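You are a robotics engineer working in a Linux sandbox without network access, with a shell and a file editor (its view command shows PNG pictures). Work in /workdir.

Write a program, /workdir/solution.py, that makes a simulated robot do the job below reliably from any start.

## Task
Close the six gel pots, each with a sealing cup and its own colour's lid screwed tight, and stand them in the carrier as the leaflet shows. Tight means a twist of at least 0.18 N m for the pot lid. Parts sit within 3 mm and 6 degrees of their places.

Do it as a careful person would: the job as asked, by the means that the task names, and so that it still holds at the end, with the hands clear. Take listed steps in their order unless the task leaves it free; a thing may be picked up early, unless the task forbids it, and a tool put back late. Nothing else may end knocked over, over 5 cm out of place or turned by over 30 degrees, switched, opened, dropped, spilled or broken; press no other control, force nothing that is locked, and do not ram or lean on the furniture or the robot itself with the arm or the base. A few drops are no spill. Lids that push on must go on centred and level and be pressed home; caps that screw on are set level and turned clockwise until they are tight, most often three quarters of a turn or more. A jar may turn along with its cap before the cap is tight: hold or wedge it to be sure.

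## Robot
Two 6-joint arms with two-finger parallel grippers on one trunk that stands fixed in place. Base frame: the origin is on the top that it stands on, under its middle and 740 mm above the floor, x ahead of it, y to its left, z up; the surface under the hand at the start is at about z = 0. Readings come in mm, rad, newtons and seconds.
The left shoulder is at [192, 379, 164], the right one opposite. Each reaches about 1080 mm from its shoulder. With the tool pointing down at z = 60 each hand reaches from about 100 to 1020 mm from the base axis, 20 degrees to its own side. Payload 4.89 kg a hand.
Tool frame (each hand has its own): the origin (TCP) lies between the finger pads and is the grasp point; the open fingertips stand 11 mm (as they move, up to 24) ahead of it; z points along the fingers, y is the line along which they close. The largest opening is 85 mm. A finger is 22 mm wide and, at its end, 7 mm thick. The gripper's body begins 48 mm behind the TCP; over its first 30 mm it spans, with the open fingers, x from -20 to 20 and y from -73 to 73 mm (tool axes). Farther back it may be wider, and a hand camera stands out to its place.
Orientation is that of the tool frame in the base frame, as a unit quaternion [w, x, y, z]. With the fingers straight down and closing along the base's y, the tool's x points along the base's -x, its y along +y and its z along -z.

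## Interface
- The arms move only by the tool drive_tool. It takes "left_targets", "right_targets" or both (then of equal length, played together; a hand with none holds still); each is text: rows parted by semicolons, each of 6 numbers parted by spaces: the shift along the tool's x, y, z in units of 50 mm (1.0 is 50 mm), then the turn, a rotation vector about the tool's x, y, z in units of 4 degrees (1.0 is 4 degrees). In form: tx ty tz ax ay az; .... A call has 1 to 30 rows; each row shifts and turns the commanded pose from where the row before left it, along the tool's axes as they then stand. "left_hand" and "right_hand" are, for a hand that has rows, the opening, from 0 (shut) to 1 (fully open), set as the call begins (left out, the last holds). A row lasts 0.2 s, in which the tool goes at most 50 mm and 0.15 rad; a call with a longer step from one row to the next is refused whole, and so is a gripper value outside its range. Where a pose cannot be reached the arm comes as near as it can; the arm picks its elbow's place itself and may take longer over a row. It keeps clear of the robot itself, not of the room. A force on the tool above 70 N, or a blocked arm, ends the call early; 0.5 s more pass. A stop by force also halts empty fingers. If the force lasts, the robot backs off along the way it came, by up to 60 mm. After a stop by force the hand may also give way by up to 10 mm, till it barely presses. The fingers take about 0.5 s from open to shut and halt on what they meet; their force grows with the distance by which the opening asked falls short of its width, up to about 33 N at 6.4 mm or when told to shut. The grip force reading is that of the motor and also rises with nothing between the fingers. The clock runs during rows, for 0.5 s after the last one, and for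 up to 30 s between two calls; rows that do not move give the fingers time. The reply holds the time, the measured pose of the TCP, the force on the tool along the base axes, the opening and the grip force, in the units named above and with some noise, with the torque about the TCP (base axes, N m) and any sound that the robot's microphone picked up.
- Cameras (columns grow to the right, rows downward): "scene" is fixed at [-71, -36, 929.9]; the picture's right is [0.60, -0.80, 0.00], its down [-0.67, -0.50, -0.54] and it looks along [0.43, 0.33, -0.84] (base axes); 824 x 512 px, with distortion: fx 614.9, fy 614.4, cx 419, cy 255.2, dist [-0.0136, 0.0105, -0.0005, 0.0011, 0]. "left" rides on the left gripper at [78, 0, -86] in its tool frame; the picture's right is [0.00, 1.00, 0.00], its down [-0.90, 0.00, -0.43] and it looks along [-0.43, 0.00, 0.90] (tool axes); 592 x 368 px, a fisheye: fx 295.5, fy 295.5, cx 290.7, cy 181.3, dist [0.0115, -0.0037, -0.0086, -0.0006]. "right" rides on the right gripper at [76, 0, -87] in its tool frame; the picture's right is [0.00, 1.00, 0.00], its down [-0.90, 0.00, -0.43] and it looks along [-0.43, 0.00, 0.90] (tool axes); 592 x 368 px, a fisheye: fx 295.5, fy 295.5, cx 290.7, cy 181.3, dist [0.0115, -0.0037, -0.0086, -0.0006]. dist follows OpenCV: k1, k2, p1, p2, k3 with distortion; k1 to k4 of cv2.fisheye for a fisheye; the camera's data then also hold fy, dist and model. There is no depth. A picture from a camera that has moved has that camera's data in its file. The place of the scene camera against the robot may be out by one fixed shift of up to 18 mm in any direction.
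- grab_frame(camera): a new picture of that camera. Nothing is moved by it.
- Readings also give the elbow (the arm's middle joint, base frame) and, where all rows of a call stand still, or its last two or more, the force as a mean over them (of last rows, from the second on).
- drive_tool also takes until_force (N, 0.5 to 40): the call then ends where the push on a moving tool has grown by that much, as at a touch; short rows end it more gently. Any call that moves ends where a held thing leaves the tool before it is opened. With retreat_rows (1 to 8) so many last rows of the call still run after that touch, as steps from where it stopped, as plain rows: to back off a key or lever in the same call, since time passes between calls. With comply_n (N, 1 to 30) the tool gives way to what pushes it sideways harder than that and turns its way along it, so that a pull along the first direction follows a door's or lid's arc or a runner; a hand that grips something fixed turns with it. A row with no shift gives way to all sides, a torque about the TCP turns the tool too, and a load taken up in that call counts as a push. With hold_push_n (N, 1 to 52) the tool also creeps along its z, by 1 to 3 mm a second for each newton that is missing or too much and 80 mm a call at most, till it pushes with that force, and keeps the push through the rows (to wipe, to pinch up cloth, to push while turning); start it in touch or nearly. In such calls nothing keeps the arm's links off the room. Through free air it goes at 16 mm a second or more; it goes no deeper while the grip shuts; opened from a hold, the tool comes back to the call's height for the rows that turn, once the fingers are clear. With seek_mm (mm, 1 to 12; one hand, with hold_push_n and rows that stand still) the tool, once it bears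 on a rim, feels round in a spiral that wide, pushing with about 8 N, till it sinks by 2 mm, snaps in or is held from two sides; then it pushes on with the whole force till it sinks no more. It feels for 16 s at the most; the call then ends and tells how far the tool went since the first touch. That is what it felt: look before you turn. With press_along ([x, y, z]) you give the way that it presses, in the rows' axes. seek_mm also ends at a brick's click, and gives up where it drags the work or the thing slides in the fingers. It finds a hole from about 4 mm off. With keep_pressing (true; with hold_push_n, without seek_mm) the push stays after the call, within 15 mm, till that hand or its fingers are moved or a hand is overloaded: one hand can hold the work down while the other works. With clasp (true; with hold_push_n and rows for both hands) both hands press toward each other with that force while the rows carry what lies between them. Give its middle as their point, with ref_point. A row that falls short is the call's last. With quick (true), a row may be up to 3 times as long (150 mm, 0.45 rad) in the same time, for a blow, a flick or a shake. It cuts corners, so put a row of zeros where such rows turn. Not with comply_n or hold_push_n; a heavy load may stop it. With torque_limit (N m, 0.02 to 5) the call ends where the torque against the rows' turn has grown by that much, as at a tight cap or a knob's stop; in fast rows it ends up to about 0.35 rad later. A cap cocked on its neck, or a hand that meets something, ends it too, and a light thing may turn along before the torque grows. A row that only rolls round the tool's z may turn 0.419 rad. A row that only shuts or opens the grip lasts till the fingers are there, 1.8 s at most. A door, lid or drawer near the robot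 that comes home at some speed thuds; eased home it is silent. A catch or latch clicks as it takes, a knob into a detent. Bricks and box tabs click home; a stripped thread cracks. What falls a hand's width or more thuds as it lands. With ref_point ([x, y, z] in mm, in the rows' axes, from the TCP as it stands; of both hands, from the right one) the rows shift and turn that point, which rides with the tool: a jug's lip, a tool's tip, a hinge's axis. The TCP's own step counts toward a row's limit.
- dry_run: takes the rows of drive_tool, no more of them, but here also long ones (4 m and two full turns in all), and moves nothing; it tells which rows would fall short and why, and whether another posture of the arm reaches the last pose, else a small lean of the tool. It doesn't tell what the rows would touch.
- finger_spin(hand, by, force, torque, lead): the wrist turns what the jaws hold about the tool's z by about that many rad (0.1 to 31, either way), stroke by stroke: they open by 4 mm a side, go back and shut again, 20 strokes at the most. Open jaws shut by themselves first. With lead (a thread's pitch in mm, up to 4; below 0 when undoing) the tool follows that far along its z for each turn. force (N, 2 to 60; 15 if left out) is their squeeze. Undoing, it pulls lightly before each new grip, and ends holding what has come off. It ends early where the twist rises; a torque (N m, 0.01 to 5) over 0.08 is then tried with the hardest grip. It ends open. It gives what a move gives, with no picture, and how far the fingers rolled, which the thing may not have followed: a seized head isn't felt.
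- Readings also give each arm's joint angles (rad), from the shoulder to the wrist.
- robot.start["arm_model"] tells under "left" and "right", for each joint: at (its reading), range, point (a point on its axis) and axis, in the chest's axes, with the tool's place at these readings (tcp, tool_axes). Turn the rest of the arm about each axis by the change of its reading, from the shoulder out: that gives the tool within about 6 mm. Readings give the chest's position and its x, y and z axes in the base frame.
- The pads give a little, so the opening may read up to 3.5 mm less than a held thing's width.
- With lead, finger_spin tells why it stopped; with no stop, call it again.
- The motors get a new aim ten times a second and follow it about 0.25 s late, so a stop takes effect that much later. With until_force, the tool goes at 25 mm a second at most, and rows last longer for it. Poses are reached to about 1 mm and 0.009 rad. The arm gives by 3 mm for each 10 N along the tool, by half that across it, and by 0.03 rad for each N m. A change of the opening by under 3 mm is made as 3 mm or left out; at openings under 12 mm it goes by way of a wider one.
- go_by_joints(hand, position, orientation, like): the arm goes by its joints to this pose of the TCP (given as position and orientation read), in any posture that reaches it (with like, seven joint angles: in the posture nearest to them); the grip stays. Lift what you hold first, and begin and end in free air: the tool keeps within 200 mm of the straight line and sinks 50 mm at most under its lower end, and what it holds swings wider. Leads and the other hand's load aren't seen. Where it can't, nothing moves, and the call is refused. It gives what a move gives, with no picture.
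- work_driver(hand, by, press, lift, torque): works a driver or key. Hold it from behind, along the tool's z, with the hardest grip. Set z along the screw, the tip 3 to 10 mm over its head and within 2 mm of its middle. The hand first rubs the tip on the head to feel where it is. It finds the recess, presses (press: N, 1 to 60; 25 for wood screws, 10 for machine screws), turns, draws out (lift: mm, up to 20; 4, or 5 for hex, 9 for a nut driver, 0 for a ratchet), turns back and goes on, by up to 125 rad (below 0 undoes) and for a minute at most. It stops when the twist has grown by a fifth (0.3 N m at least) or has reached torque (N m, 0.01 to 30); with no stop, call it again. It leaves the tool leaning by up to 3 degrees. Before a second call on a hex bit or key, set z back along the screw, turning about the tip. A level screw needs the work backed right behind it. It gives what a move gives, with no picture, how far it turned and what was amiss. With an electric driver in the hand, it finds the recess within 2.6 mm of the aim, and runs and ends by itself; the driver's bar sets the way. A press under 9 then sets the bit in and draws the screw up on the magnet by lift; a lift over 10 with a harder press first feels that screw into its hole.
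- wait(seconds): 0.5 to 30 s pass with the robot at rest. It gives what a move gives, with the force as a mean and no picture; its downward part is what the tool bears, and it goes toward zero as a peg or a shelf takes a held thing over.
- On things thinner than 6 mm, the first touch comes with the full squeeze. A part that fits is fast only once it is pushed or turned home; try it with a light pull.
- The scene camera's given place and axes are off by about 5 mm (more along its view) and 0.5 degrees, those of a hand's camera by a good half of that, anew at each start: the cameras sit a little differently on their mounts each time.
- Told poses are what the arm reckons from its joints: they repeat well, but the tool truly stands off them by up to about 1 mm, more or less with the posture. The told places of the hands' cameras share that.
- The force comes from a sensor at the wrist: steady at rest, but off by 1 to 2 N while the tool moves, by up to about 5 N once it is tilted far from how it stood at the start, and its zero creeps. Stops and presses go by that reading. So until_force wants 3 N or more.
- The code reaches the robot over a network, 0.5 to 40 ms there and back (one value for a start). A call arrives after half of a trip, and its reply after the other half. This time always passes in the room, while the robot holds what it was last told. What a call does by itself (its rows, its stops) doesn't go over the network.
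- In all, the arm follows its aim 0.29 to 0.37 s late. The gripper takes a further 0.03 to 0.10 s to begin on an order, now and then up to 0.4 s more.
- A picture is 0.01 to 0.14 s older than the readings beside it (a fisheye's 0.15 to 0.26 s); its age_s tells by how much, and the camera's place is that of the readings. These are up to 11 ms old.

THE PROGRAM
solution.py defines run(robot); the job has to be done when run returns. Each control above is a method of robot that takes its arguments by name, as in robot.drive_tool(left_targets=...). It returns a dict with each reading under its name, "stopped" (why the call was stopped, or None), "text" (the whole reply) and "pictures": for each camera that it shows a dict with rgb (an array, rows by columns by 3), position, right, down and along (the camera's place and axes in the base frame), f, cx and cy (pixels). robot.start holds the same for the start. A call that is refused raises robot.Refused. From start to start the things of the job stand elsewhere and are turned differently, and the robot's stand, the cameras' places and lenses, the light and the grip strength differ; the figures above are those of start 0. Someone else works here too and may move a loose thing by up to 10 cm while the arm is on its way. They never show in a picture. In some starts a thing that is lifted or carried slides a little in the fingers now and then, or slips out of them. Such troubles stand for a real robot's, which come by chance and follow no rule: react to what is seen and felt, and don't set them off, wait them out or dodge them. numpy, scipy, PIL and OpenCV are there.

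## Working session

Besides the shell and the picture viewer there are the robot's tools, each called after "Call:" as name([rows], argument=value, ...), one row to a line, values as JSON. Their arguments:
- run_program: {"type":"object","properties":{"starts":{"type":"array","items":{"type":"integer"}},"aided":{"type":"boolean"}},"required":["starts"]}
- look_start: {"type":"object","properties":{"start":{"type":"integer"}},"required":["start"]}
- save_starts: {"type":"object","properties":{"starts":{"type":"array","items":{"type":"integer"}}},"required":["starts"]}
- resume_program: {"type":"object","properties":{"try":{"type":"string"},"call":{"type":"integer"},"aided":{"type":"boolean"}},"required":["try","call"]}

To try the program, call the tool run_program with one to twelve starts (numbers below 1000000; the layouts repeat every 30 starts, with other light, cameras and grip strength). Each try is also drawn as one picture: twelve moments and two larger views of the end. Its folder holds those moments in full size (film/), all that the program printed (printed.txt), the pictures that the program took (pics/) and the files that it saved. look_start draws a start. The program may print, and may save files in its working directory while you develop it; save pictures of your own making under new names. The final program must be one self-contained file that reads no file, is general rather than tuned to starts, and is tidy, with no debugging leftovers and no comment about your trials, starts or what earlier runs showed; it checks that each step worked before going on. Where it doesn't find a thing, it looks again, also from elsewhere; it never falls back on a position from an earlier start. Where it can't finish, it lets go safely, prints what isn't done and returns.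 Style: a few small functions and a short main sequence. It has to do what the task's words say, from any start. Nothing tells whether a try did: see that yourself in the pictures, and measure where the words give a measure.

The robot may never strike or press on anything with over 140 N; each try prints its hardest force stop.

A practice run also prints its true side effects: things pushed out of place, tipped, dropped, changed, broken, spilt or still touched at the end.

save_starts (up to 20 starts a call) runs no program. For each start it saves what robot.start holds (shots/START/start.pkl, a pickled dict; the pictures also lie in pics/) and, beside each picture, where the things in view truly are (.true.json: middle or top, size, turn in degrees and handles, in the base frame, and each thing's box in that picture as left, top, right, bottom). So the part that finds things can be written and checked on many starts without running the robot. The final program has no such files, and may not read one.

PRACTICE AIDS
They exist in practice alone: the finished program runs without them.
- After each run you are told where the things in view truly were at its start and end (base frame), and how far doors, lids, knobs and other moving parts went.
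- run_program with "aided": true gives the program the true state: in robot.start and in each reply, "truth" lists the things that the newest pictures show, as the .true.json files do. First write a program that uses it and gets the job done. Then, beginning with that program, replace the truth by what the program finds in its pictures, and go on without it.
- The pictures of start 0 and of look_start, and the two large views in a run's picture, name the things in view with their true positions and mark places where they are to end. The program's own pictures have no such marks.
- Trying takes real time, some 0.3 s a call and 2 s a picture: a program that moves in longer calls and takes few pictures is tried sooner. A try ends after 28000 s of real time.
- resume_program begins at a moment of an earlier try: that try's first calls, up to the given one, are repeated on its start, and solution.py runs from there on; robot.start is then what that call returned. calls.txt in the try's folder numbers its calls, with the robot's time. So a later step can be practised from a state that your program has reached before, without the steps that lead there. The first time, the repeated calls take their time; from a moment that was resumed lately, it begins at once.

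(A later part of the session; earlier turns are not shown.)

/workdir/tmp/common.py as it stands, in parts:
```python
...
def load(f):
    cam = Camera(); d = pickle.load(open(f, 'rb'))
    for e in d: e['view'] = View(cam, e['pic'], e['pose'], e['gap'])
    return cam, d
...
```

```bash
cd /workdir && cat src/e_pick.py src/f_job.py src/z_debug.txt
```

```text
# ---------------------------------------------------------------- finding and taking parts

@dataclass
class Bench:
    """The working hand and what is known of the things on the work top."""
    hand: Hand
    carrier: Carrier = None
    calibrated: bool = False
    parts: list = field(default_factory=list)
    failed_grips: list = field(default_factory=list)
    setbacks: int = 0

    def elsewhere(self, distance):
        """A shift for the viewpoints, so that each new try sees things differently."""
        angle = 2.4 * self.setbacks
        return distance * min(self.setbacks / 2, 1) * np.array([0.5 * np.cos(angle), np.sin(angle)])


def look_around(bench):
    """Pictures of the whole work top."""
    places = [(430, 640), (300, 640), (430, 330), (310, 220), (430, -20), (290, -20)]
    if bench.hand.pose[1] < 300:
        places.reverse()
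    bench.hand.travel(raised(bench.hand.pose, max(200 - bench.hand.pose[2], 0)))
    return [bench.hand.look_from(pose((*place + bench.elsewhere(70), 280.0))) for place in places]


def locate_carrier(bench):
    views = look_around(bench)
    camera, grey = bench.hand.camera, Plan(views, MAT_TOP).grey()
    camera.gains = camera.gains * grey.mean() / grey
    carrier = find_carrier(views)
    if carrier is None:
        raise Setback("the carrier isn't to be seen")
    bench.carrier = carrier
    return views


def calibrate(bench):
    """Find the error of the camera's mount from views of the carrier with the wrist turned both ways, then the parts."""
    hand = bench.hand
    hand.camera.mount = np.zeros(6)
    around, carrier = locate_carrier(bench), bench.carrier
    views = [hand.look_from(pose((*carrier.pose[:2] + (dx, dy), z), np.radians(yaw))) for dx, dy, z, yaw in
             ((30, 0, 150, 0), (5, -30, 150, -90), (5, 0, 90, -90), (-5, 0, 90, 0), (5, 0, 90, 90), (5, 30, 150, 90))]
    carrier.pose, share = fit(views, carrier_outline(carrier.colours), carrier.pose, (20, 20, 0, 0.2, 0, 0),
                              (8, 5, 3, 2, 1.25), mount_spread=(4, 4, 6, 0.01, 0.01, 0.01))
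    log("calib", carrier.pose[:4], share, hand.camera.mount[:3], hand.camera.mount[3:] * 100)  # DEBUG
    if share < 0.7:
        raise Setback("the views of the carrier don't agree")
    bench.parts, bench.calibrated = find_parts(around, carrier), True
    log("survey", [sum(part.kind is kind for part in bench.parts) for kind in STACK])  # DEBUG


def needs_lean(hand, point):
    return hand.polar(point)[0] < 265


def leaning_out(point, bearing, angle):
    """A pose whose wrist leans away from the arm's base: so the arm reaches what lies close to it."""
    return pose(point, bearing, angle * np.array([-np.sin(bearing), np.cos(bearing)]))


def viewpoints(bench, point):
    """Two poses from which the camera sees this place at a slant, from either side."""
    hand = bench.hand
    distance, bearing = hand.polar(point)
    if needs_lean(hand, point):
        centre = shifted(leaning_out((*point[:2], 30.0), bearing, 0.45), (0, 0, 120))
    else:
        centre = pose((*hand.at_polar(max(distance - 45, 275), bearing), 150.0))
        centre[0] = min(centre[0], LANE_X + 50)
    across = np.array([-np.sin(bearing), np.cos(bearing)])
    return [np.r_[centre[:2] + (side + bench.elsewhere(25)[1]) * across, centre[2:]] for side in (45, -45)]


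def inspect(bench, guess):
    """Look closely where a part was last seen; returns it as it is now, and the views."""
    views = [bench.hand.look_from(p, gap=85) for p in viewpoints(bench, guess.pose)]
    found = find_parts(views, bench.carrier, guess.pose, 115)
    bench.parts = found + [part for part in bench.parts if part is not guess and all(apart(part.pose, new.pose) > 35 for new in found)]
    for part in found:
        if str(part) == str(guess) and apart(part.pose, guess.pose) < 25:
            return part, views
    raise Setback(f"the {guess} isn't where it was")


def room_at(bench, points, ignore=None):
    """How far these points are from the nearest other thing, seen from above."""
    gaps = [np.linalg.norm(points[..., :2] - part.pose[:2], axis=-1) - part.kind.radius for part in bench.parts if part is not ignore]
    return np.min([bench.carrier.distance(points), *gaps], axis=0)


def opening_for(kind):
    return 2 * kind.radius + 11


def grip_pose(part, attitude):
    """Where the TCP holds this part, with the tool turned and leaning like the given pose."""
    kind, slant = part.kind, tilt_of(attitude)
    floor = MAT_TOP if part.pose[2] > MAT_TOP / 4 else 0.0
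    bite = min(kind.height - kind.tip_height, 8.0)
    contact = placed(part.pose, (0, 0, kind.tip_height + bite))
    sideways = 5.0 if slant > LEVEL else 0.0
    bite = min(bite, (contact[2] - floor - 1.5 - (11 - sideways) * np.sin(slant)) / np.cos(slant))
    return shifted(np.r_[contact, attitude[3:]], (-sideways, 0, tip_length(2 * kind.radius) - bite))


def failed_grips_at(bench, part):
    return [attitude for attitude in bench.failed_grips if apart(attitude, part.pose) < 30]


def plan_grip(bench, part):
    """The turn and lean of the tool that leave the fingers the most room and haven't failed before."""
    hand, half = bench.hand, opening_for(part.kind) / 2 + 8
    corners = np.array([(x, y, 0) for x in (-11, 0, 11) for y in (-half, half)])

    def cost(attitude):
        room = room_at(bench, placed(attitude, corners), part).min()
        slope = abs(frame_of(attitude)[:2, 1] @ frame_of(part.pose)[:2, 2])
        likeness = sum(max(0.7 - abs(attitude[3] - failed[3]), 0) for failed in failed_grips_at(bench, part))
        return max(12 - room, 0) + 35 * slope + 2 * abs(attitude[3]) + 20 * tilt_of(attitude) + 10 * likeness

    distance, bearing = hand.polar(part.pose)
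    attitudes = [pose(part.pose[:3], yaw) for yaw in np.radians(np.arange(-90, 91, 7.5)) if distance > 245]
    if distance < 290:
        attitudes += [leaning_out(part.pose[:3], bearing + swerve, angle)
                      for swerve in np.radians(np.arange(-30, 31, 15)) for angle in np.radians([14, 25, 34])]
    for attitude in sorted(attitudes, key=cost):
        grip = grip_pose(part, attitude)
        if hand.reaches(shifted(grip, (0, 0, 55)), shifted(grip, (0, 0, 25)), grip):
            return attitude
    bench.failed_grips.append(part.pose)
    raise Setback(f"the {part} is out of reach")


def grasp(bench, part, views, attitude):
    """Check the part once more from just above, then take it and lift it."""
    hand, kind = bench.hand, part.kind
    last = hand.look_from(shifted(grip_pose(part, attitude), (0, 0, 50)), gap=opening_for(kind))
    measured, _ = measure([*views, last], kind, part.colour, part.pose)
    _, share = fit([last], part_outline(kind, part.colour), measured, (0.7, 0.7, 0.5, 0, 0, 0), (2, 1.25), slack=1.8)
    log("grasp", part, measured[:3], np.degrees(measured[4:]), "att", np.degrees(attitude[3:]), share, truth(hand, measured))  # DEBUG
    if share > 0.5:
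        part.pose = measured
        grip = grip_pose(part, attitude)
        hand.feel(shifted(grip, (0, 0, 8)), 5.0, 4.0)
        if not hand.stopped:
            hand.feel(grip, 5.0)
        if hand.pose[2] < grip[2] + 1.5:
            hand.set_gap(kind.squeeze)
        if not hand.holds(kind): log("  missed", hand.pose[:3] - grip[:3], hand.gap, hand.stopped[:70])  # DEBUG
    if not hand.holds(kind):
        bench.failed_grips.append(attitude)
        let_go(hand, kind)
        raise Setback(f"the fingers missed the {part}")
    bench.parts = [other for other in bench.parts if other is not part]
    offset = (part.pose[:3] - hand.pose[:3]) @ frame_of(hand.pose) * (1, 0, 1)
    hand.load = Load(part, offset, np.clip(attitude[4:] - part.pose[4:], -0.55, 0.55))
    hand.back_off()


def let_go(hand, kind, distance=45.0):
    hand.load = None
    hand.set_gap(opening_for(kind))
    hand.back_off(distance)


def free_hand(bench):
    """Stand the load on a free stretch of mat beside the carrier; if it has slipped out, note where to look for it."""
    hand, load = bench.hand, bench.hand.load
    if load is None:
        return
    if hand.holds(load.part.kind):
        spots = placed(bench.carrier.pose, [(x, side * y, 0) for x in range(-30, 91, 15) for y in range(180, 301, 15) for side in (1, -1)])
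        spots = spots[[not needs_lean(hand, spot - (15, 0, 0)) for spot in spots]]
        merit = np.minimum(room_at(bench, spots), 55) - 0.01 * np.linalg.norm(spots - hand.pose[:3], axis=1)
        goal = shifted(pose((*spots[merit.argmax()][:2], MAT_TOP), np.clip(hand.pose[3], -1.6, 1.6), load.lean), -load.offset)
        hand.travel(raised(goal, 45))
        hand.feel(raised(goal, -10), 4.0, 2.5)
        log("  set down", load.part, hand.pose[:3] - goal[:3], hand.gap)  # DEBUG
    load.part.pose = pose((*placed(hand.pose, load.offset)[:2], MAT_TOP))
    bench.parts.append(load.part)
    let_go(hand, load.part.kind)


def pick(bench, kind, colours):
    """Take a loose part of this kind and one of these colours, so that it sits level in the fingers."""
    def choice():
        return [part for part in bench.parts if part.kind is kind and part.colour in colours]

    def awkwardness(part):
        aslant = tilt_of(part.pose) > LEVEL or needs_lean(bench.hand, part.pose)
        return len(failed_grips_at(bench, part)) // 2, aslant, apart(part.pose, bench.carrier.pose)

    if not choice():
        bench.hand.set_gap(85)
        bench.parts = find_parts(look_around(bench), bench.carrier)
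        log("survey", [sum(part.kind is kind for part in bench.parts) for kind in STACK])  # DEBUG
    if not choice():
        raise Setback(f"no {' or '.join(sorted(colours))} {kind.name} is to be seen")
    part, views = inspect(bench, min(choice(), key=awkwardness))
    attitude = plan_grip(bench, part)
    grasp(bench, part, views, attitude)
    if max(tilt_of(part.pose), tilt_of(attitude)) > LEVEL:
        raise Setback(f"the {part} has to be stood level and taken afresh")


# ---------------------------------------------------------------- putting together

@dataclass
class Place:
    """A hole of the carrier and how many parts of the stack are home in it."""
    row: int
    colour: str
    stage: int = 0

    def __str__(self):
        return f"{self.colour} place of the {('far', 'near')[self.row]} row"


def check_grip(hand, view):
    """Measure how the load has slid in the fingers. As they centre it, a sideways shift is the camera's own."""
    load, kind = hand.load, hand.load.part.kind
    expected = shifted(hand.pose, load.offset)
    spread = (0.0 if kind is POT else 1.5, 1.5, 2.0, 0, 0, 0)
    found, share = fit([view], part_outline(kind, load.part.colour, gleam=0.0), expected, spread, (4, 3, 2, 1.25), slack=1.5)
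    slide = (found - expected)[:3] @ frame_of(hand.pose)
    log("  in hand", slide, share, "true", truth(hand, expected), expected[:3] + kind.height / 2 * UP, hand.gap)  # DEBUG
    if share < 0.45 or np.any(np.abs(slide) > (3.5, 3.5, 7.0)):
        record("slid", hand, view, None, None)  # DEBUG
        raise Setback(f"the {load.part} has slid in the fingers")
    load.offset += slide * (1, 0, 1)
    hand.camera.mount[0] -= slide[1]


def look_at(bench, place):
    """A view of the place, which also tells how the load sits in the fingers and where the carrier stands by now."""
    hand, carrier = bench.hand, bench.carrier
    view = hand.look_from(pose((*carrier.hole(place.row, place.colour)[:2] + (42, 0), TRAVEL_HEIGHT)))
    if hand.load:
        check_grip(hand, view)
    moved, share = fit([view], carrier_outline(carrier.colours), carrier.pose, (2, 2, 0, 0.015, 0, 0), (4, 2, 1.25), slack=1.5)
    if share < 0.45:
        locate_carrier(bench)
        raise Setback("the carrier has moved")
    carrier.pose = moved
    return view


def sight(bench, place, stage):
    """Check that the place holds so many parts of the stack. Returns the middle of the topmost, on the hole's floor."""
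    view = look_at(bench, place)
    hole = bench.carrier.hole(place.row, place.colour)
    for seen in (3, 2, 0, 1):  # an empty hole's far wall looks like a pot's rim, so it is tried first
        middle, share = fit([view], top_outline(seen, place.colour), pose(hole), (1.5, 1.5, 0, 0, 0, 0), slack=1.5)
        if share > 0.72 and apart(middle, hole) < 3.5:
            log("  seen", seen, place.colour, place.row, middle[:2], "-hole", middle[:2] - hole[:2], share, truth(bench.hand, middle))  # DEBUG
            record("seen", bench.hand, view, place, seen)  # DEBUG
            place.stage = min(place.stage, seen)
            if seen == stage:
                return middle[:3]
            break
    record("odd", bench.hand, view, place, stage)  # DEBUG
    raise Setback(f"the {place} doesn't look as it should")


def lower_onto(hand, middle):
    """Lower the load onto its seat. A pot or lid that bears on the rim feels for the way in; a cup would jam."""
    part, kind = hand.load.part, hand.load.part.kind
    home = shifted(pose(middle + kind.seat * UP), -hand.load.offset)
    for height in (25, 18, 14):
        hand.move(raised(home, height), step=20.0)
    hand.feel(raised(home, -4), 4.0, 1.5)
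    log("  lowered", hand.pose[:3] - home[:3], hand.force, hand.stopped[27:50])  # DEBUG
    if hand.pose[2] > home[2] + kind.caught and kind is not CUP:
        hand.drive([STILL] * 3, hold_push_n=9, seek_mm=4)
        log("  sought", hand.pose[:3] - home[:3], hand.force, hand.stopped[27:50])  # DEBUG
    if hand.pose[2] > home[2] + kind.caught:
        raise Setback(f"the {part} rests on the rim")


def press_cup(hand, middle):
    """Push the cup home with the fingertips on its flange, unless it stands too high to have entered the pot."""
    gap = CUP_RECESS + CUP.radius - 7
    home = pose(middle + (CUP.seat + CUP.height + tip_length(gap)) * UP)
    hand.move(raised(home, 18), gap=gap)
    hand.move(raised(home, 10))
    rest = hand.force
    hand.feel(raised(home, -3), 3.0, 1.5)
    log("  cup touch", hand.pose[:3] - home[:3], hand.gap)  # DEBUG
    for force in (20, 33, 42, 50) if hand.pose[2] < home[2] + CUP.caught + 0.5 else ():
        hand.press(force, rest)
        log("    pressed", force, hand.force - rest, hand.pose[:3] - home[:3], hand.gap)  # DEBUG
        if force > 30 and hand.pose[2] < home[2] + 0.9:
            break
    bend = (hand.force - rest)[2] / 3
    hand.nudge(np.r_[-0.17 * bend * hand.inward(), bend + 15])


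def seat_cup(bench, place, middle):
    """Press the cup till it is seen to sit level and home; one that stays cocked is taken back."""
    hand, load = bench.hand, bench.hand.load
    let_go(hand, CUP, 20)
    for _ in range(3):
        press_cup(hand, middle)
        home = pose(middle + CUP.seat * UP)
        cup, share = fit([look_at(bench, place)], part_outline(CUP, "white"), home, (3, 3, 3, 0, 0.1, 0.1), (5, 3, 2, 1.25))
        log("  cup at", cup[:3] - home[:3], np.degrees(cup[4:]), share, truth(hand, middle))  # DEBUG
        if share > 0.8 and tilt_of(cup) < 0.04 and cup[2] < home[2] + 0.9:
            return
        if share > 0.6:
            middle = np.r_[placed(cup, CUP.height * UP)[:2], middle[2]]
    grip = pose(middle + (CUP.seat + CUP.height + tip_length(2 * CUP.radius)) * UP)
    hand.move(raised(grip, 20), gap=opening_for(CUP))
    hand.feel(grip)
    hand.set_gap(CUP.squeeze)
    hand.load = load
    raise Setback("the cup sits cocked")


def twist(hand, grip, angle, push, torque, wedge=0.0):
    """Take the lid afresh, bear down and turn it clockwise. True if the twist rose to this torque, in N m."""
    hand.set_gap(opening_for(LID))
    start = pose(grip, min(hand.pose[3] + angle, WRIST_SPAN - hand.joints[0]))
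    hand.move(raised(start, 3))
    hand.move(start)
    hand.set_gap(LID.squeeze)
    hand.drive([STILL, STILL])
    if not hand.holds(LID):
        raise Setback("the lid isn't on its pot")
    hand.press(push, hand.force)
    if wedge:
        hand.nudge(np.r_[wedge * hand.inward(), 0.0])
    before, felt = hand.pose, hand.force  # DEBUG
    row = np.array([0, 0, LID_PITCH * TWIST_STEP / (2 * np.pi), 0, 0, TWIST_STEP])
    hand.drive([row] * int(angle / TWIST_STEP), torque_limit=torque)
    log("    twist", torque, felt, "by", round(np.degrees(before[3] - hand.pose[3])), "at", hand.pose[:3] - grip, hand.force, hand.stopped[27:50], truth(hand, grip, True))  # DEBUG
    return "torque grew" in hand.stopped


def screw_lid(hand, middle):
    """Screw the lid well past tight; bearing down keeps the pot from turning along. One that binds early is taken back."""
    load, hand.load = hand.load, None
    grip = middle + (LID.seat + 1.5 + tip_length(2 * LID.radius)) * UP
    if twist(hand, grip, 4.2, 9, 0.12):
        hand.move(pose(grip + UP, WRIST_SPAN + 0.25 - hand.joints[0]))
        hand.load = load
        raise Setback(f"the {load.part} binds")
    for _ in range(3):
        if twist(hand, grip, 4.2, 24, 0.2):
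            break
    if not any(twist(hand, grip, 0.9, *effort) for effort in ((26, 0.27), (28, 0.27, 2.5), (28, 0.23, 3.5))):
        raise Unfinished(f"the {load.part} doesn't get tight")
    let_go(hand, LID)


def add_part(bench, stage, places):
    """Fetch the next part of the stack for one of these places, put it home and see that it is."""
    hand, kind = bench.hand, STACK[stage]
    pick(bench, kind, {"white"} if kind is CUP else {place.colour for place in places})
    place = next(place for place in places if hand.load.part.colour in ("white", place.colour))
    middle = sight(bench, place, stage)
    lower_onto(hand, middle)
    if kind is POT:
        let_go(hand, POT)
    elif kind is CUP:
        seat_cup(bench, place, middle)
    else:
        screw_lid(hand, middle)
    place.stage += 1
    sight(bench, place, place.stage)


def assemble(bench, places):
    """All pots, then all cups, then all lids. After a setback the hand is freed and the step is tried afresh."""
    for _ in range(10 * PATIENCE):
        stage = min(place.stage for place in places)
        if stage == len(STACK):
            return
        try:
            free_hand(bench)
            if not bench.calibrated:
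                calibrate(bench)
            add_part(bench, stage, [place for place in places if place.stage == stage])
            bench.setbacks = 0
        except Setback as setback:
            log("SETBACK", setback, bench.hand.pose[:3], bench.hand.gap)  # DEBUG
            bench.setbacks += 1
            if bench.setbacks == PATIENCE:
                raise Unfinished(setback) from None


def withdraw(bench):
    """Put down whatever is held and lift the hand clear."""
    hand = bench.hand
    for _ in range(3):
        with suppress(Setback, hand.robot.Refused):
            free_hand(bench)
            hand.set_gap(min(hand.gap + 11, 85))
            return hand.travel(pose((400.0, 300.0, 220.0)))


def run(robot):
    bench = Bench(Hand(robot, "left"))
    places = [Place(row, colour) for colour in HUES for row in (0, 1)]
    try:
        Hand(robot, "right").move(pose((380.0, -440.0, 330.0)), pose((200.0, -780.0, 380.0), -1.2))
        assemble(bench, places)
    except (Setback, Unfinished, robot.Refused) as trouble:
        print("Stopped:", trouble)
    finally:  # DEBUG
        dump()  # DEBUG
    withdraw(bench)
    for place in places:
        if place.stage < len(STACK):
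            print(f"Not done: the {place} lacks its", ", ".join(kind.name for kind in STACK[place.stage:]))


import pickle, re
np.set_printoptions(precision=1, suppress=True, linewidth=200)
RECORDS = []
def log(*a):
    with open("log.txt", "a") as f: print(re.sub(r"(?<=\S) +", " ", " ".join(str(round(float(x), 2) if isinstance(x, (float, np.floating)) else x) for x in a)), file=f)
def sounds(reply):
    m = re.search(r"(?i)[^\n]*(sound|heard|microphone)[^\n]*", reply.get("text") or "")
    if m: log("  SOUND", m.group(0)[:150])
def truth(hand, p, yaw=False):
    return " ".join("%s%s%s" % (t["name"][-3:], np.array(t["centre"]), ("y%d" % t["yaw"] if yaw else "") + ("t%d" % t["tilt"] if t["tilt"] else "")) for t in hand.truth if "centre" in t and apart(t["centre"], p) < 25)
def record(tag, hand, view, place, seen):
    load = hand.load
    RECORDS.append(dict(tag=tag, pic=view.picture, pose=hand.pose.copy(), gap=hand.gap, mount=hand.camera.mount.copy(), gains=hand.camera.gains.copy(), kind=load and load.part.kind.name, colour=place and place.colour, row=place and place.row, seen=seen, offset=load and load.offset.copy(), truth=hand.truth))
def dump(): pickle.dump(RECORDS, open("held.pkl", "wb"))
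```

```bash
cd /workdir && ls runs | tail -30 && ls runs/023_start12 && cat tmp/creep.py && python tmp/creep.py 023 && grep -c "binds" runs/02[23]_*/log.txt | grep -v ":0"
```

```text
020_start24
020_start26
020_start3
020_start5
020_start9
021_start10
022_start10
022_start13
022_start14
022_start18
022_start22
022_start23
022_start25
022_start28
022_start3
022_start4
022_start7
022_start8
023_start11
023_start12
023_start15
023_start17
023_start19
023_start20
023_start23
023_start27
023_start29
023_start35
023_start46
023_start6
calls.txt
film
film.png
held.pkl
log.txt
pics
printed.txt
solution.py
import re,glob,sys,numpy as np
np.set_printoptions(precision=2,suppress=True,linewidth=200)
def arrs(s): return [np.array([float(x) for x in m.split()]) for m in re.findall(r"\[([-\d. e]+)\]",s)]
res={}
for d in sorted(glob.glob('runs/%s_*'%sys.argv[1])):
    L=open(d+'/log.txt').read().splitlines()
    last=None; tot=np.zeros(2)
    for l in L:
        w=l.split()
        if w[0]=='seen':
            a=arrs(l); hole=a[0]-a[1]; key=(w[2],w[3]); st=int(w[1])
            if last and last[0]==key and st==last[1]+1:
                res.setdefault((st,sought),[]).append(hole-last[2]); tot+=hole-last[2]
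            last=(key,st,hole); sought=False
        if w[0]=='sought': sought=True
    print(d,tot)
for k in sorted(res):
    v=np.array(res[k]); print(k,len(v),v.mean(0),v.std(0))
runs/023_start11 [4.6 1.4]
runs/023_start12 [ 5.7 -2.2]
runs/023_start15 [0.9 2.3]
runs/023_start17 [-3.7  1.2]
runs/023_start19 [0.3 3.2]
runs/023_start20 [1.9 1.1]
runs/023_start23 [2.3 1.4]
runs/023_start27 [3.7 3.4]
runs/023_start29 [3.5 0.1]
runs/023_start35 [-0.6 -0.3]
runs/023_start46 [ 4.3 -0.8]
runs/023_start6 [-3.1 -1.5]
(1, False) 68 [-0.03 -0.11] [0.28 0.25]
(1, True) 4 [-2.67 -1.38] [2.16 0.6 ]
(2, False) 72 [ 0.01 -0.  ] [0.22 0.2 ]
(3, False) 32 [0.41 0.29] [0.38 0.25]
(3, True) 39 [0.48 0.35] [0.48 0.43]
```

```bash
cd /workdir && ls start0 start0/pics shots | head -50; ls runs/023_start12/film; cat tmp/pics.py
```

```text
shots:
0
1
10
11
12
13
14
15
16
17
18
19
2
20
21
22
23
24
25
26
27
28
29
3
30
31
32
33
34
35
36
37
38
39
4
5
6
7
8
9

start0:
pics

start0/pics:
000_left.json
000_left.png
000_right.json
000_right.png
00_0s.png
01_56s.png
02_92s.png
03_146s.png
04_228s.png
05_351s.png
06_481s.png
07_664s.png
08_824s.png
09_1021s.png
10_1193s.png
11_1447s.png
import sys,glob,pickle,json,os
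sys.path.insert(0,'/workdir')
from solution import *
np.set_printoptions(precision=2,suppress=True,linewidth=200)
def run_views(run):
    R=pickle.load(open(f'runs/{run}/held.pkl','rb')); r=R[len(R)//2]
    cam=Camera(); cam.mount=r['mount'].copy(); cam.gains=r['gains']
    pic=r['pic']; A0=np.array([pic[n] for n in ('right','down','along')],float); T0=tool_axes(r['pose'])
    loc=(np.array(pic['position'])-r['pose'][:3])@T0; rel=A0@T0
    out={}
    for f in sorted(glob.glob(f'runs/{run}/pics/*_left.json'),key=lambda f:int(os.path.basename(f).split('_')[0])):
        if 'true' in f: continue
        j=json.load(open(f)); j['rgb']=cv2.imread(f[:-4]+'png')[...,::-1].copy(); j['position']=np.array(j['position'])
        A=np.array([j[n] for n in ('right','down','along')],float); T=np.linalg.inv(A)@rel
        T=Rotation.from_matrix(T).as_matrix(); lean=lean_to(-T[:,2]); up=turn([*lean,0]).T@T@FINGERS_DOWN
        p=pose(j['position']-T@loc,np.arctan2(up[1,0],up[0,0]),lean)
        v=View(cam,j,p,85 if p[2]>120 else 60); v.pose=p; out[int(os.path.basename(f).split('_')[0])]=v
    return cam,out
def overlay(view,p,outline,size=116,zoom=2.25):
    c=view.pixels(placed(p,outline[:,:3])); m=c.mean(0); ok=in_window(view,outline,p)
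    im=cv2.getRectSubPix(view.picture['rgb'],(size,size),(float(m[0]),float(m[1])))
    im=cv2.resize(im,None,fx=zoom,fy=zoom,interpolation=cv2.INTER_CUBIC)[...,::-1].copy()
    for u in ((c-m+size/2)*zoom-.5)[ok]: cv2.circle(im,(int(round(u[0])),int(round(u[1]))),0,(255,0,0),2)
    return im
def sheet(ims,cols,name='tmp/a.png'):
    ims=list(ims)
    while len(ims)%cols: ims.append(np.zeros_like(ims[0]))
    cv2.imwrite(name,np.vstack([np.hstack(ims[i:i+cols]) for i in range(0,len(ims),cols)]))
def near(V,xy,r=130,zmax=200):
    return ' '.join('%d:%s'%(k,np.round(v.pose[:3]).astype(int).tolist()) for k,v in V.items() if apart(v.pose,xy)<r and v.pose[2]<zmax).replace(', ',',')
if __name__=='__main__':
    cam,V=run_views(sys.argv[1]); print(near(V,(float(sys.argv[2]),float(sys.argv[3]))))
```

View /workdir/runs/023_start11/film.png

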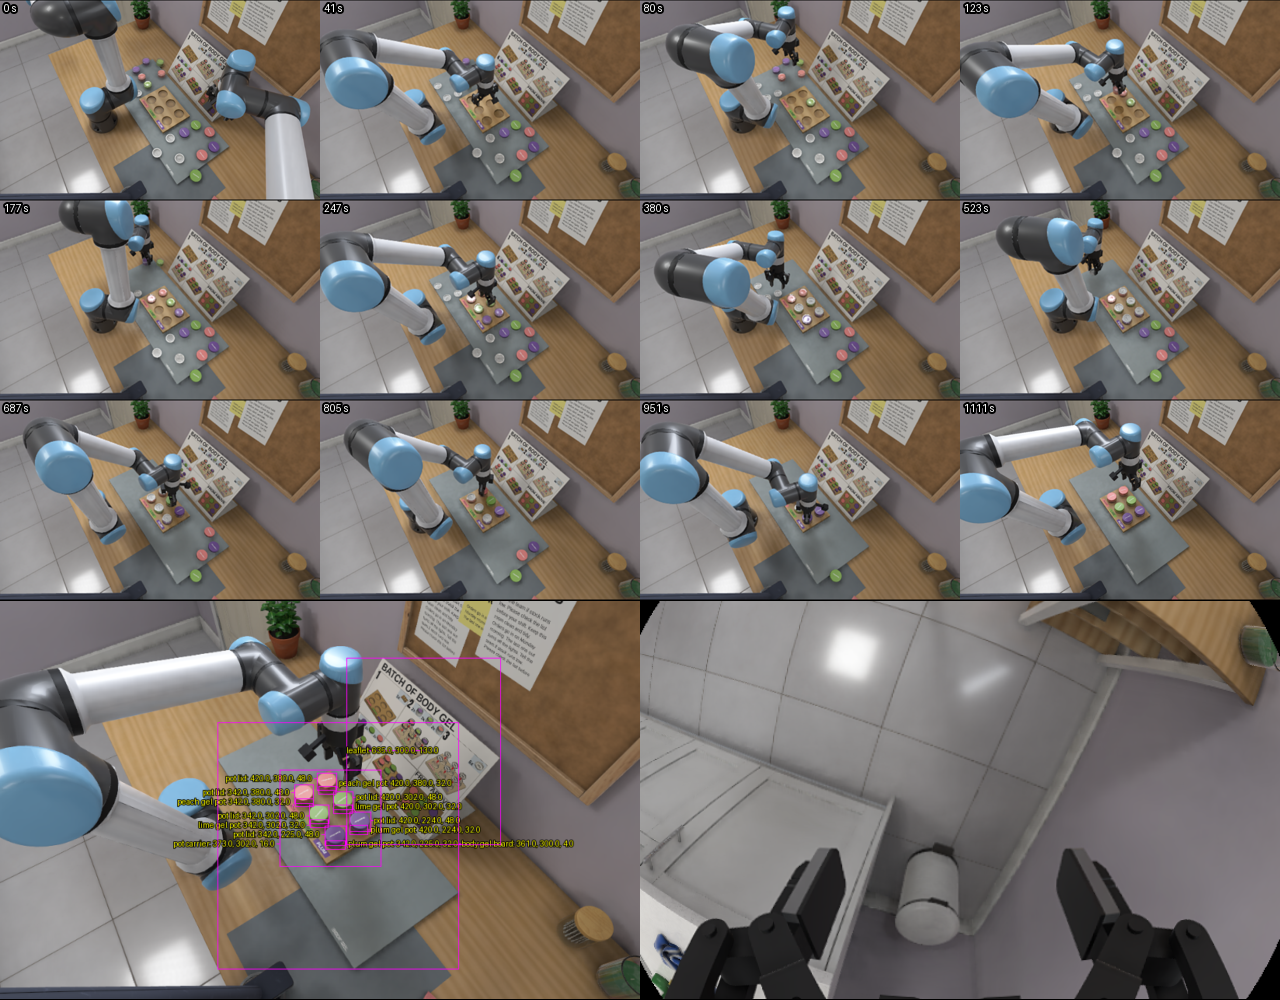

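```bash
cd /workdir && python -c "
import json
d=json.load(open('shots/0/pics/000_scene.true.json')) if True else 0
print(type(d)); 
for t in (d if isinstance(d,list) else d.get('things',d)): print(t)
" | cut -c1-260 | head -40; ls shots/0 shots/0/pics
```

```text
<class 'dict'>
{'name': 'peach gel pot', 'centre': [475.0, 536.0, 26.0], 'size': [50.0, 50.0, 36.0], 'yaw': -27.0, 'tilt': 0, 'foot_top_z': [8.0, 44.0], 'box': [334, 161, 361, 193]}
{'name': 'sealing cup', 'centre': [226.0, 482.0, 12.0], 'size': [46.0, 46.0, 8.0], 'yaw': 17.0, 'tilt': 0, 'foot_top_z': [8.0, 16.0]}
{'name': 'peach gel pot', 'centre': [375.0, 550.0, 26.0], 'size': [50.0, 50.0, 36.0], 'yaw': -90.0, 'tilt': 0, 'foot_top_z': [8.0, 44.0], 'box': [296, 190, 321, 222]}
{'name': 'sealing cup', 'centre': [285.0, 7.0, 12.0], 'size': [46.0, 46.0, 8.0], 'yaw': -4.0, 'tilt': 0, 'foot_top_z': [8.0, 16.0], 'box': [514, 405, 544, 434]}
{'name': 'lime gel pot', 'centre': [493.0, 616.0, 26.0], 'size': [50.0, 50.0, 36.0], 'yaw': 161.0, 'tilt': 0, 'foot_top_z': [8.0, 44.0], 'box': [310, 138, 337, 168]}
{'name': 'sealing cup', 'centre': [220.0, 566.0, 12.0], 'size': [46.0, 46.0, 8.0], 'yaw': -21.0, 'tilt': 0, 'foot_top_z': [8.0, 16.0], 'box': [228, 249, 239, 269]}
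{'name': 'lime gel pot', 'centre': [375.0, 480.0, 26.0], 'size': [50.0, 50.0, 36.0], 'yaw': -115.0, 'tilt': 0, 'foot_top_z': [8.0, 44.0], 'box': [320, 208, 349, 240]}
{'name': 'sealing cup', 'centre': [292.0, -75.0, 9.0], 'size': [46.0, 46.0, 8.0], 'yaw': -87.0, 'tilt': 14, 'foot_top_z': [-1.0, 18.0], 'box': [563, 434, 593, 466]}
{'name': 'plum gel pot', 'centre': [539.0, 727.0, 18.0], 'size': [50.0, 50.0, 36.0], 'yaw': 133.0, 'tilt': 0, 'foot_top_z': [0.0, 36.0], 'box': [287, 104, 312, 133]}
{'name': 'sealing cup', 'centre': [256.0, 645.0, 12.0], 'size': [46.0, 46.0, 8.0], 'yaw': -155.0, 'tilt': 0, 'foot_top_z': [8.0, 16.0], 'box': [213, 215, 236, 235]}
{'name': 'plum gel pot', 'centre': [375.0, 620.0, 26.0], 'size': [50.0, 50.0, 36.0], 'yaw': -65.0, 'tilt': 0, 'foot_top_z': [8.0, 44.0]}
{'name': 'sealing cup', 'centre': [206.0, 44.0, 12.0], 'size': [46.0, 46.0, 8.0], 'yaw': -175.0, 'tilt': 0, 'foot_top_z': [8.0, 16.0], 'box': [464, 431, 495, 462]}
{'name': 'pot lid', 'centre': [450.0, 50.0, 15.0], 'size': [52.0, 52.0, 13.0], 'yaw': -90.0, 'tilt': 0, 'foot_top_z': [8.0, 21.0], 'box': [543, 312, 576, 343]}
{'name': 'pot lid', 'centre': [375.0, -20.0, 15.0], 'size': [52.0, 52.0, 13.0], 'yaw': -90.0, 'tilt': 0, 'foot_top_z': [8.0, 21.0], 'box': [556, 369, 591, 403]}
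{'name': 'pot lid', 'centre': [489.0, 129.0, 15.0], 'size': [52.0, 52.0, 13.0], 'yaw': -51.0, 'tilt': 0, 'foot_top_z': [8.0, 21.0], 'box': [515, 272, 547, 301]}
{'name': 'pot lid', 'centre': [375.0, 50.0, 15.0], 'size': [52.0, 52.0, 13.0], 'yaw': -90.0, 'tilt': 0, 'foot_top_z': [8.0, 21.0], 'box': [519, 344, 552, 378]}
shots/0:
pics
start.pkl

shots/0/pics:
000_left.json
000_left.png
000_left.true.json
000_right.json
000_right.png
000_right.true.json
000_scene.json
000_scene.png
000_scene.true.json
```

```bash
cd /workdir && for d in runs/023_*; do echo "$d $(grep -m1 calib $d/log.txt | cut -c1-120)"; grep -m2 "seen 0" $d/log.txt | cut -c1-130; grep -m1 "seen 1" $d/log.txt | cut -c1-140; done; head -60 runs/023_start11/log.txt | cut -c1-170
```

```text
runs/023_start11 calib [369.9 300.1 24. -0. ] 1.0 [-0.2 -2.6 -2.3] [ 0.1 0.1 -0.2]
  seen 0 lime 0 [415.7 300.2] -hole [-0.3 -0.2] 0.88 
  seen 0 peach 0 [415.4 378.1] -hole [-0.2 -0.1] 0.87 
  seen 1 lime 0 [415.8 300.3] -hole [ 0. -0.1] 1.0 pot[415. 300. 32.]
runs/023_start12 calib [370.6 300.5 24. 0. ] 0.99 [ 0.3 -0.4 -5.6] [-0.2 0.1 -0.3]
  seen 0 lime 0 [415.9 299.8] -hole [-0.3 0. ] 0.97 
  seen 0 peach 0 [416.8 378.1] -hole [-0.5 0.1] 0.97 
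  seen 1 lime 0 [416.8 299.7] -hole [ 0.1 -0.6] 1.0 pot[415. 299. 32.]
runs/023_start15 calib [369.4 300.9 24. -0. ] 1.0 [ 4. -0.5 1.2] [-0.6 0.2 -0.3]
  seen 0 lime 0 [414.8 300.2] -hole [-0.3 -0.1] 0.95 
  seen 0 peach 0 [414.6 377.9] -hole [-0.3 -0. ] 0.97 
  seen 1 lime 0 [416.4 300.3] -hole [1.2 0.1] 1.0 pot[416. 300. 32.]
runs/023_start17 calib [368.4 298.6 24. -0. ] 0.99 [0.4 0.8 4.7] [-0.2 0.5 -0.7]
  seen 0 lime 0 [414.4 299.2] -hole [-0.4 0.1] 0.97 
  seen 0 peach 0 [411.9 377.2] -hole [-0.2 0. ] 0.93 
  seen 1 lime 0 [413. 298.2] -hole [ 1.4 -0.4] 1.0 pot[413. 299. 32.]
runs/023_start19 calib [369.1 301.4 24. -0. ] 1.0 [ 0.5 -0.5 -4.1] [-0.1 0.1 -0.4]
  seen 0 lime 0 [414.6 300.5] -hole [-0.6 -0.1] 0.98 
  seen 0 peach 0 [414.5 378.5] -hole [-0.5 -0.1] 1.0 
  seen 1 lime 0 [416.3 300.1] -hole [ 1. -0.1] 1.0 pot[416. 300. 32.]
runs/023_start20 calib [368.6 300.8 24. -0. ] 0.99 [ 1.7 -0.5 -2.6] [-0.1 0.8 -0.7]
  seen 0 lime 0 [414.3 300.5] -hole [-0.3 -0.1] 0.97 
  seen 0 peach 0 [414.2 378.6] -hole [-0.5 -0.1] 0.97 
  seen 1 lime 0 [414.4 300.9] -hole [-0.3 0.6] 1.0 pot[414. 301. 32.]
runs/023_start23 calib [369.9 301.6 24. -0. ] 1.0 [-0.5 0.2 -0.6] [ 0.2 -0.2 0.1]
  seen 0 lime 0 [415.5 300.2] -hole [-0.3 -0.1] 0.93 
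  seen 0 peach 0 [415.3 378.2] -hole [-0.3 -0.2] 0.97 
  seen 1 lime 0 [415.9 300.5] -hole [0.2 0.3] 1.0 pot[415. 300. 32.]
runs/023_start27 calib [370. 301. 24. -0.] 1.0 [1.4 1.6 4. ] [-0.1 0.9 -0.7]
  seen 0 lime 0 [415.6 300.5] -hole [-0.1 -0. ] 0.87 
  seen 0 peach 0 [415.6 378.4] -hole [-0.1 -0.1] 0.9 
  seen 1 lime 0 [416.7 301. ] -hole [0.8 0.8] 1.0 pot[416. 301. 32.]
runs/023_start29 calib [370.6 300.2 24. -0. ] 1.0 [-0.4 -3.2 -2.9] [ 0. 0.1 -0.4]
  seen 0 lime 0 [416.5 300.1] -hole [-0.4 -0.1] 0.98 
  seen 0 peach 0 [416.5 378.4] -hole [-0.3 0.1] 0.97 
  seen 1 lime 0 [417.1 299.8] -hole [ 0.6 -0.2] 1.0 pot[415. 300. 32.]
runs/023_start35 calib [367.9 299.4 24. -0. ] 0.99 [-0.9 2. -5.8] [ 0.5 -0.4 -0.5]
  seen 0 peach 0 [413. 377.8] -hole [-0.5 -0.3] 0.98 
  seen 0 lime 0 [413.3 300.1] -hole [-0.5 -0.3] 1.0 
  seen 1 peach 0 [414.5 378.1] -hole [1. 0.3] 1.0 pot[416. 379. 32.]
runs/023_start46 calib [370.8 300.6 24. -0. ] 1.0 [ 0.7 -2.4 -2.1] [-0. 0. -0.1]
  seen 0 lime 0 [416.2 300.5] -hole [-0.2 -0.2] 0.95 
  seen 0 peach 0 [416.1 378.4] -hole [-0.5 -0.2] 0.98 
  seen 1 lime 0 [417. 300.6] -hole [ 0.2 -0.2] 1.0 pot[415. 300. 32.]
runs/023_start6 calib [370.4 301.5 24. -0. ] 1.0 [ 0.2 0.2 -0.2] [ 0.4 -0.2 -0.3]
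  seen 0 lime 0 [415.9 300.3] -hole [-0.3 -0.2] 0.98 
  seen 0 peach 0 [415.9 376.8] -hole [-0.4 -0.2] 0.95 
  seen 1 lime 0 [416.1 298.6] -hole [0. 0.2] 1.0 pot[415. 299. 32.]
calib [369.9 300.1 24. -0. ] 1.0 [-0.2 -2.6 -2.3] [ 0.1 0.1 -0.2]
survey [6, 6, 6]
grasp lime pot [375.7 480.1 8. ] [0. 0.] att [-45. 0. 0.] 0.96 pot[375. 480. 26.]
  in hand [-0. 0.1 0.8] 1.0 true pot[457. 300. 89.] [458. 299.8 89.2] 49.9
  seen 0 lime 0 [415.7 300.2] -hole [-0.3 -0.2] 0.88 
  lowered [-0. -0.1 0.9] [-0.2 0.5 0.8] d): the force on the to
  seen 1 lime 0 [415.8 300.3] -hole [ 0. -0.1] 1.0 pot[415. 300. 32.]
grasp peach pot [490.8 508. 8. ] [0. 0.] att [0. 0. 0.] 0.96 pot[490. 508. 26.]
  in hand [0. 0. 0.6] 0.97 true pot[457. 378. 89.] [458.2 378. 88.4] 49.3
  seen 0 peach 0 [415.4 378.1] -hole [-0.2 -0.1] 0.87 
  lowered [0.6 0.4 0.8] [0. 1. 1.2] d): the force on the to
  seen 1 peach 0 [415.9 378.8] -hole [0.1 0.6] 1.0 pot[415. 379. 32.]
grasp peach pot [375.5 549.9 8. ] [0. 0.] att [-45. 0. 0.] 0.95 pot[375. 550. 26.]
  in hand [ 0. -0.1 1. ] 1.0 true pot[379. 379. 89.] [379.4 379.2 88.9] 49.3
  seen 0 peach 1 [337.6 378.3] -hole [-0.3 -0.1] 0.9 
  lowered [ 0.1 -0.2 1. ] [0.1 0.6 0.7] d): the force on the to
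  seen 1 peach 1 [338. 378.5] -hole [0.2 0.1] 1.0 pot[337. 378. 32.]
grasp plum pot [376.4 620.2 8. ] [0. 0.] att [0. 0. 0.] 1.0 pot[375. 620. 26.]
  in hand [ 0. -0.1 -0.1] 0.87 true pot[455. 221. 88.] [456.8 221.5 87.5] 49.6
  seen 0 plum 0 [415.6 222.5] -hole [-0.1 0. ] 0.95 
  lowered [ 0.9 0.1 -0.2] [0.1 0. 0.5] d): the force on the to
  seen 1 plum 0 [416.2 222.7] -hole [0.2 0.6] 1.0 pot[415. 223. 32.]
grasp plum pot [465. 648.3 8. ] [0. 0.] att [0. 0. 0.] 0.98 pot[464. 648. 26.]
  in hand [-0. 0.2 0.6] 1.0 true pot[376. 222. 87.]t1 [377.6 222.7 87.3] 49.6
  seen 0 plum 1 [337.5 222.3] -hole [-0.2 0. ] 0.88 
  lowered [0.5 0. 0.5] [-0.6 0.3 0.7] d): the force on the to
  seen 1 plum 1 [338.1 222.4] -hole [0.1 0.3] 1.0 pot[337. 222. 32.]
grasp lime pot [533.4 592.8 4.9] [-0.1 12. ] att [0. 0. 0.] 0.98 pot[536. 593. 23.]t13
SETBACK the lime pot has to be stood level and taken afresh [537.9 592.6 84.5] 49.9
  set down lime pot [0.4 0.3 0.2] 49.9
grasp lime pot [461.5 599.2 8. ] [0. 0.] att [0. 0. 0.] 0.96 pot[461. 599. 26.]
  in hand [ 0. -0.2 0.9] 0.95 true pot[378. 301. 89.] [378.7 301. 88.6] 49.9
  seen 0 lime 1 [337.8 300.4] -hole [-0.1 0. ] 0.9 
  lowered [ 0.4 -0.1 0.8] [-0.5 0.8 1.4] d): the force on the to
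  seen 1 lime 1 [338.2 300.8] -hole [0.2 0.4] 1.0 pot[337. 300. 32.]
grasp white cup [298.9 134.7 8. ] [0. 0.] att [-52.5 0. 0. ] 1.0 cup[298. 135. 12.]
  in hand [0.5 0.1 0.3] 0.98 true cup[456. 301. 85.] [456.8 301. 84.8] 45.2
  seen 1 lime 0 [415.9 300.2] -hole [ 0. -0.2] 1.0 pot[415. 300. 32.]
  lowered [ 0.3 -0.2 4. ] [-0.1 0.4 1. ] ): the force on the too
  cup touch [-0.1 0.1 3.5] 35.1
    pressed 20 [-1.7 1.1 21.4] [-0.3 0.5 -0.2] 31.9
    pressed 33 [-0.7 0.4 31.2] [-0.2 0.4 -0.3] 32.5
  cup at [0.1 0.3 0.3] [-0. 0.3] 1.0 cup[415. 300. 47.] pot[415. 300. 32.]
  seen 2 lime 0 [415.7 300.2] -hole [-0.1 -0.2] 1.0 cup[415. 300. 47.] pot[415. 300. 32.]
grasp white cup [202.5 109.1 8. ] [0. 0.] att [0. 0. 0.] 1.0 cup[202. 109. 12.]
  in hand [ 0.1 -0.2 0.8] 0.99 true cup[380. 300. 84.]t1 [380.5 300.4 84.2] 44.4
  seen 1 lime 1 [338.4 300.8] -hole [0.2 0.4] 1.0 pot[337. 300. 32.]
  lowered [ 0.5 -0.2 4.4] [-0.5 0.5 0.9] ): the force on the too
  cup touch [0.2 0.2 3.6] 35.7
    pressed 20 [ 0.3 -1.4 18.7] [-0.1 0.1 1.1] 32.5
    pressed 33 [ 0.5 -0.4 32.1] [-0.2 0.4 -0.4] 32.8
  cup at [ 0.8 -0.5 0.3] [0. 0.6] 1.0 pot[338. 300. 32.] cup[338. 300. 47.]
  seen 2 lime 1 [339.6 300. ] -hole [ 1.3 -0.4] 1.0 pot[338. 300. 32.] cup[338. 300. 47.]
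grasp white cup [277.9 27. 8. ] [0. 0.] att [0. 0. 0.] 1.0 cup[277. 27. 12.]
  in hand [0.4 0.4 0.6] 0.98 true cup[457. 222. 84.]t1 [457.5 222.5 83.7] 45.5
  seen 1 plum 0 [416.4 222.7] -hole [0.1 0.6] 1.0 pot[415. 223. 32.]
  lowered [ 0.6 -0.1 4. ] [0. 0.4 1. ] d): the force on the to
  cup touch [-0.4 -0.4 3.7] 34.8
    pressed 20 [-0.3 -0.6 18.8] [-0.4 -0.2 2.9] 35.7
    pressed 33 [-2.1 0.2 33.4] [-0.3 0.2 -0.3] 32.8
```

```bash
cd /workdir && ls runs/023_start12/pics | head -8; ls runs/023_start12/pics | wc -l; grep -n "grasp" runs/023_start12/log.txt | tail -8 | cut -c1-150; ls tmp; cat tmp/cuptilt.py | head -40; nproc
```

```text
000_left.json
000_left.png
000_right.json
000_right.png
000_scene.json
000_scene.png
005_left.json
005_left.png
486
85:grasp white cup [231.2 613.1 8. ] [0. 0.] att [0. 0. 0.] 1.0 cup[229. 613. 12.]
94:grasp plum lid [376.5 119.7 8. ] [0. 0.] att [-45. 0. 0.] 0.98 
103:grasp lime lid [486.9 127.8 8. ] [0. 0.] att [0. 0. 0.] 0.98 lid[485. 128. 15.]
112:grasp lime lid [377.2 49.4 8. ] [0. 0.] att [0. 0. 0.] 1.0 lid[375. 50. 15.]
121:grasp peach lid [451.9 49.9 8. ] [0. 0.] att [0. 0. 0.] 1.0 lid[450. 50. 15.]
130:grasp plum lid [502.3 -28. 8. ] [0. 0.] att [0. 0. 0.] 1.0 
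138:grasp peach lid [295.3 -83.3 8. ] [0. 0.] att [0. 0. 0.] 1.0 lid[294. -83. 11.]t9
141:grasp peach lid [ 296. -104.1 0. ] [0. 0.] att [-45. 0. 0.] 1.0 lid[ 295. -104. 7.]
a.png
b.png
cam.py
common.py
creep.py
crops.py
cuptilt.py
h1.py
h2.py
h3.py
held1.py
id.pkl
inhand.py
inhand2.py
leaf.py
lib0.py
m0.png
m12.png
m6.png
mont.py
motion0.py
o5.txt
p2.py
p3.py
p4.py
p5.py
pics.py
rel.py
seat.py
seat2.py
seat3.py
seat4.py
seat5.py
seat6.py
short.sh
t1.py
t2.py
t3.py
t4.py
t5.py
t6.py
t7.py
truth.py
vis0.py
import sys,glob,pickle,numpy as np
sys.path.insert(0,'/workdir')
from solution import *
np.set_printoptions(precision=2,suppress=True,linewidth=200)
out={2:[],3:[]}
for d in sorted(glob.glob('runs/022_*')):
    for r in pickle.load(open(d+'/held.pkl','rb')):
        if r['tag']!='seen' or r['seen']<2: continue
        kind=STACK[r['seen']-1]
        cam=Camera(); cam.mount=r['mount']; cam.gains=r['gains']
        v=View(cam,r['pic'],r['pose'],r['gap'])
        start=pose((r['pose'][0]-42,r['pose'][1],HOLE_FLOOR+kind.seat))
        p,sh=fit([v],part_outline(kind,r['colour']),start,(1.5,1.5,0,0,0,0),slack=1.5)
        f,sh2=fit([v],part_outline(kind,r['colour']),p,(3,3,3,0,.1,.1),(2,1.25),slack=1.0)
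        row=np.r_[f[2]-start[2],np.degrees(f[4:]),sh2,r['kind'] is not None]
        out[r['seen']].append(row)
        if np.hypot(*row[1:3])>2.2 or abs(row[0])>1.3: print(d[5:],kind.name,r['colour'],r['row'],row)
for k,v in out.items():
    v=np.array(v)
    for h in (0,1):
        w=v[v[:,-1]==h]
        if len(w): print(k,h,len(w),w.mean(0),w.std(0))
2
```

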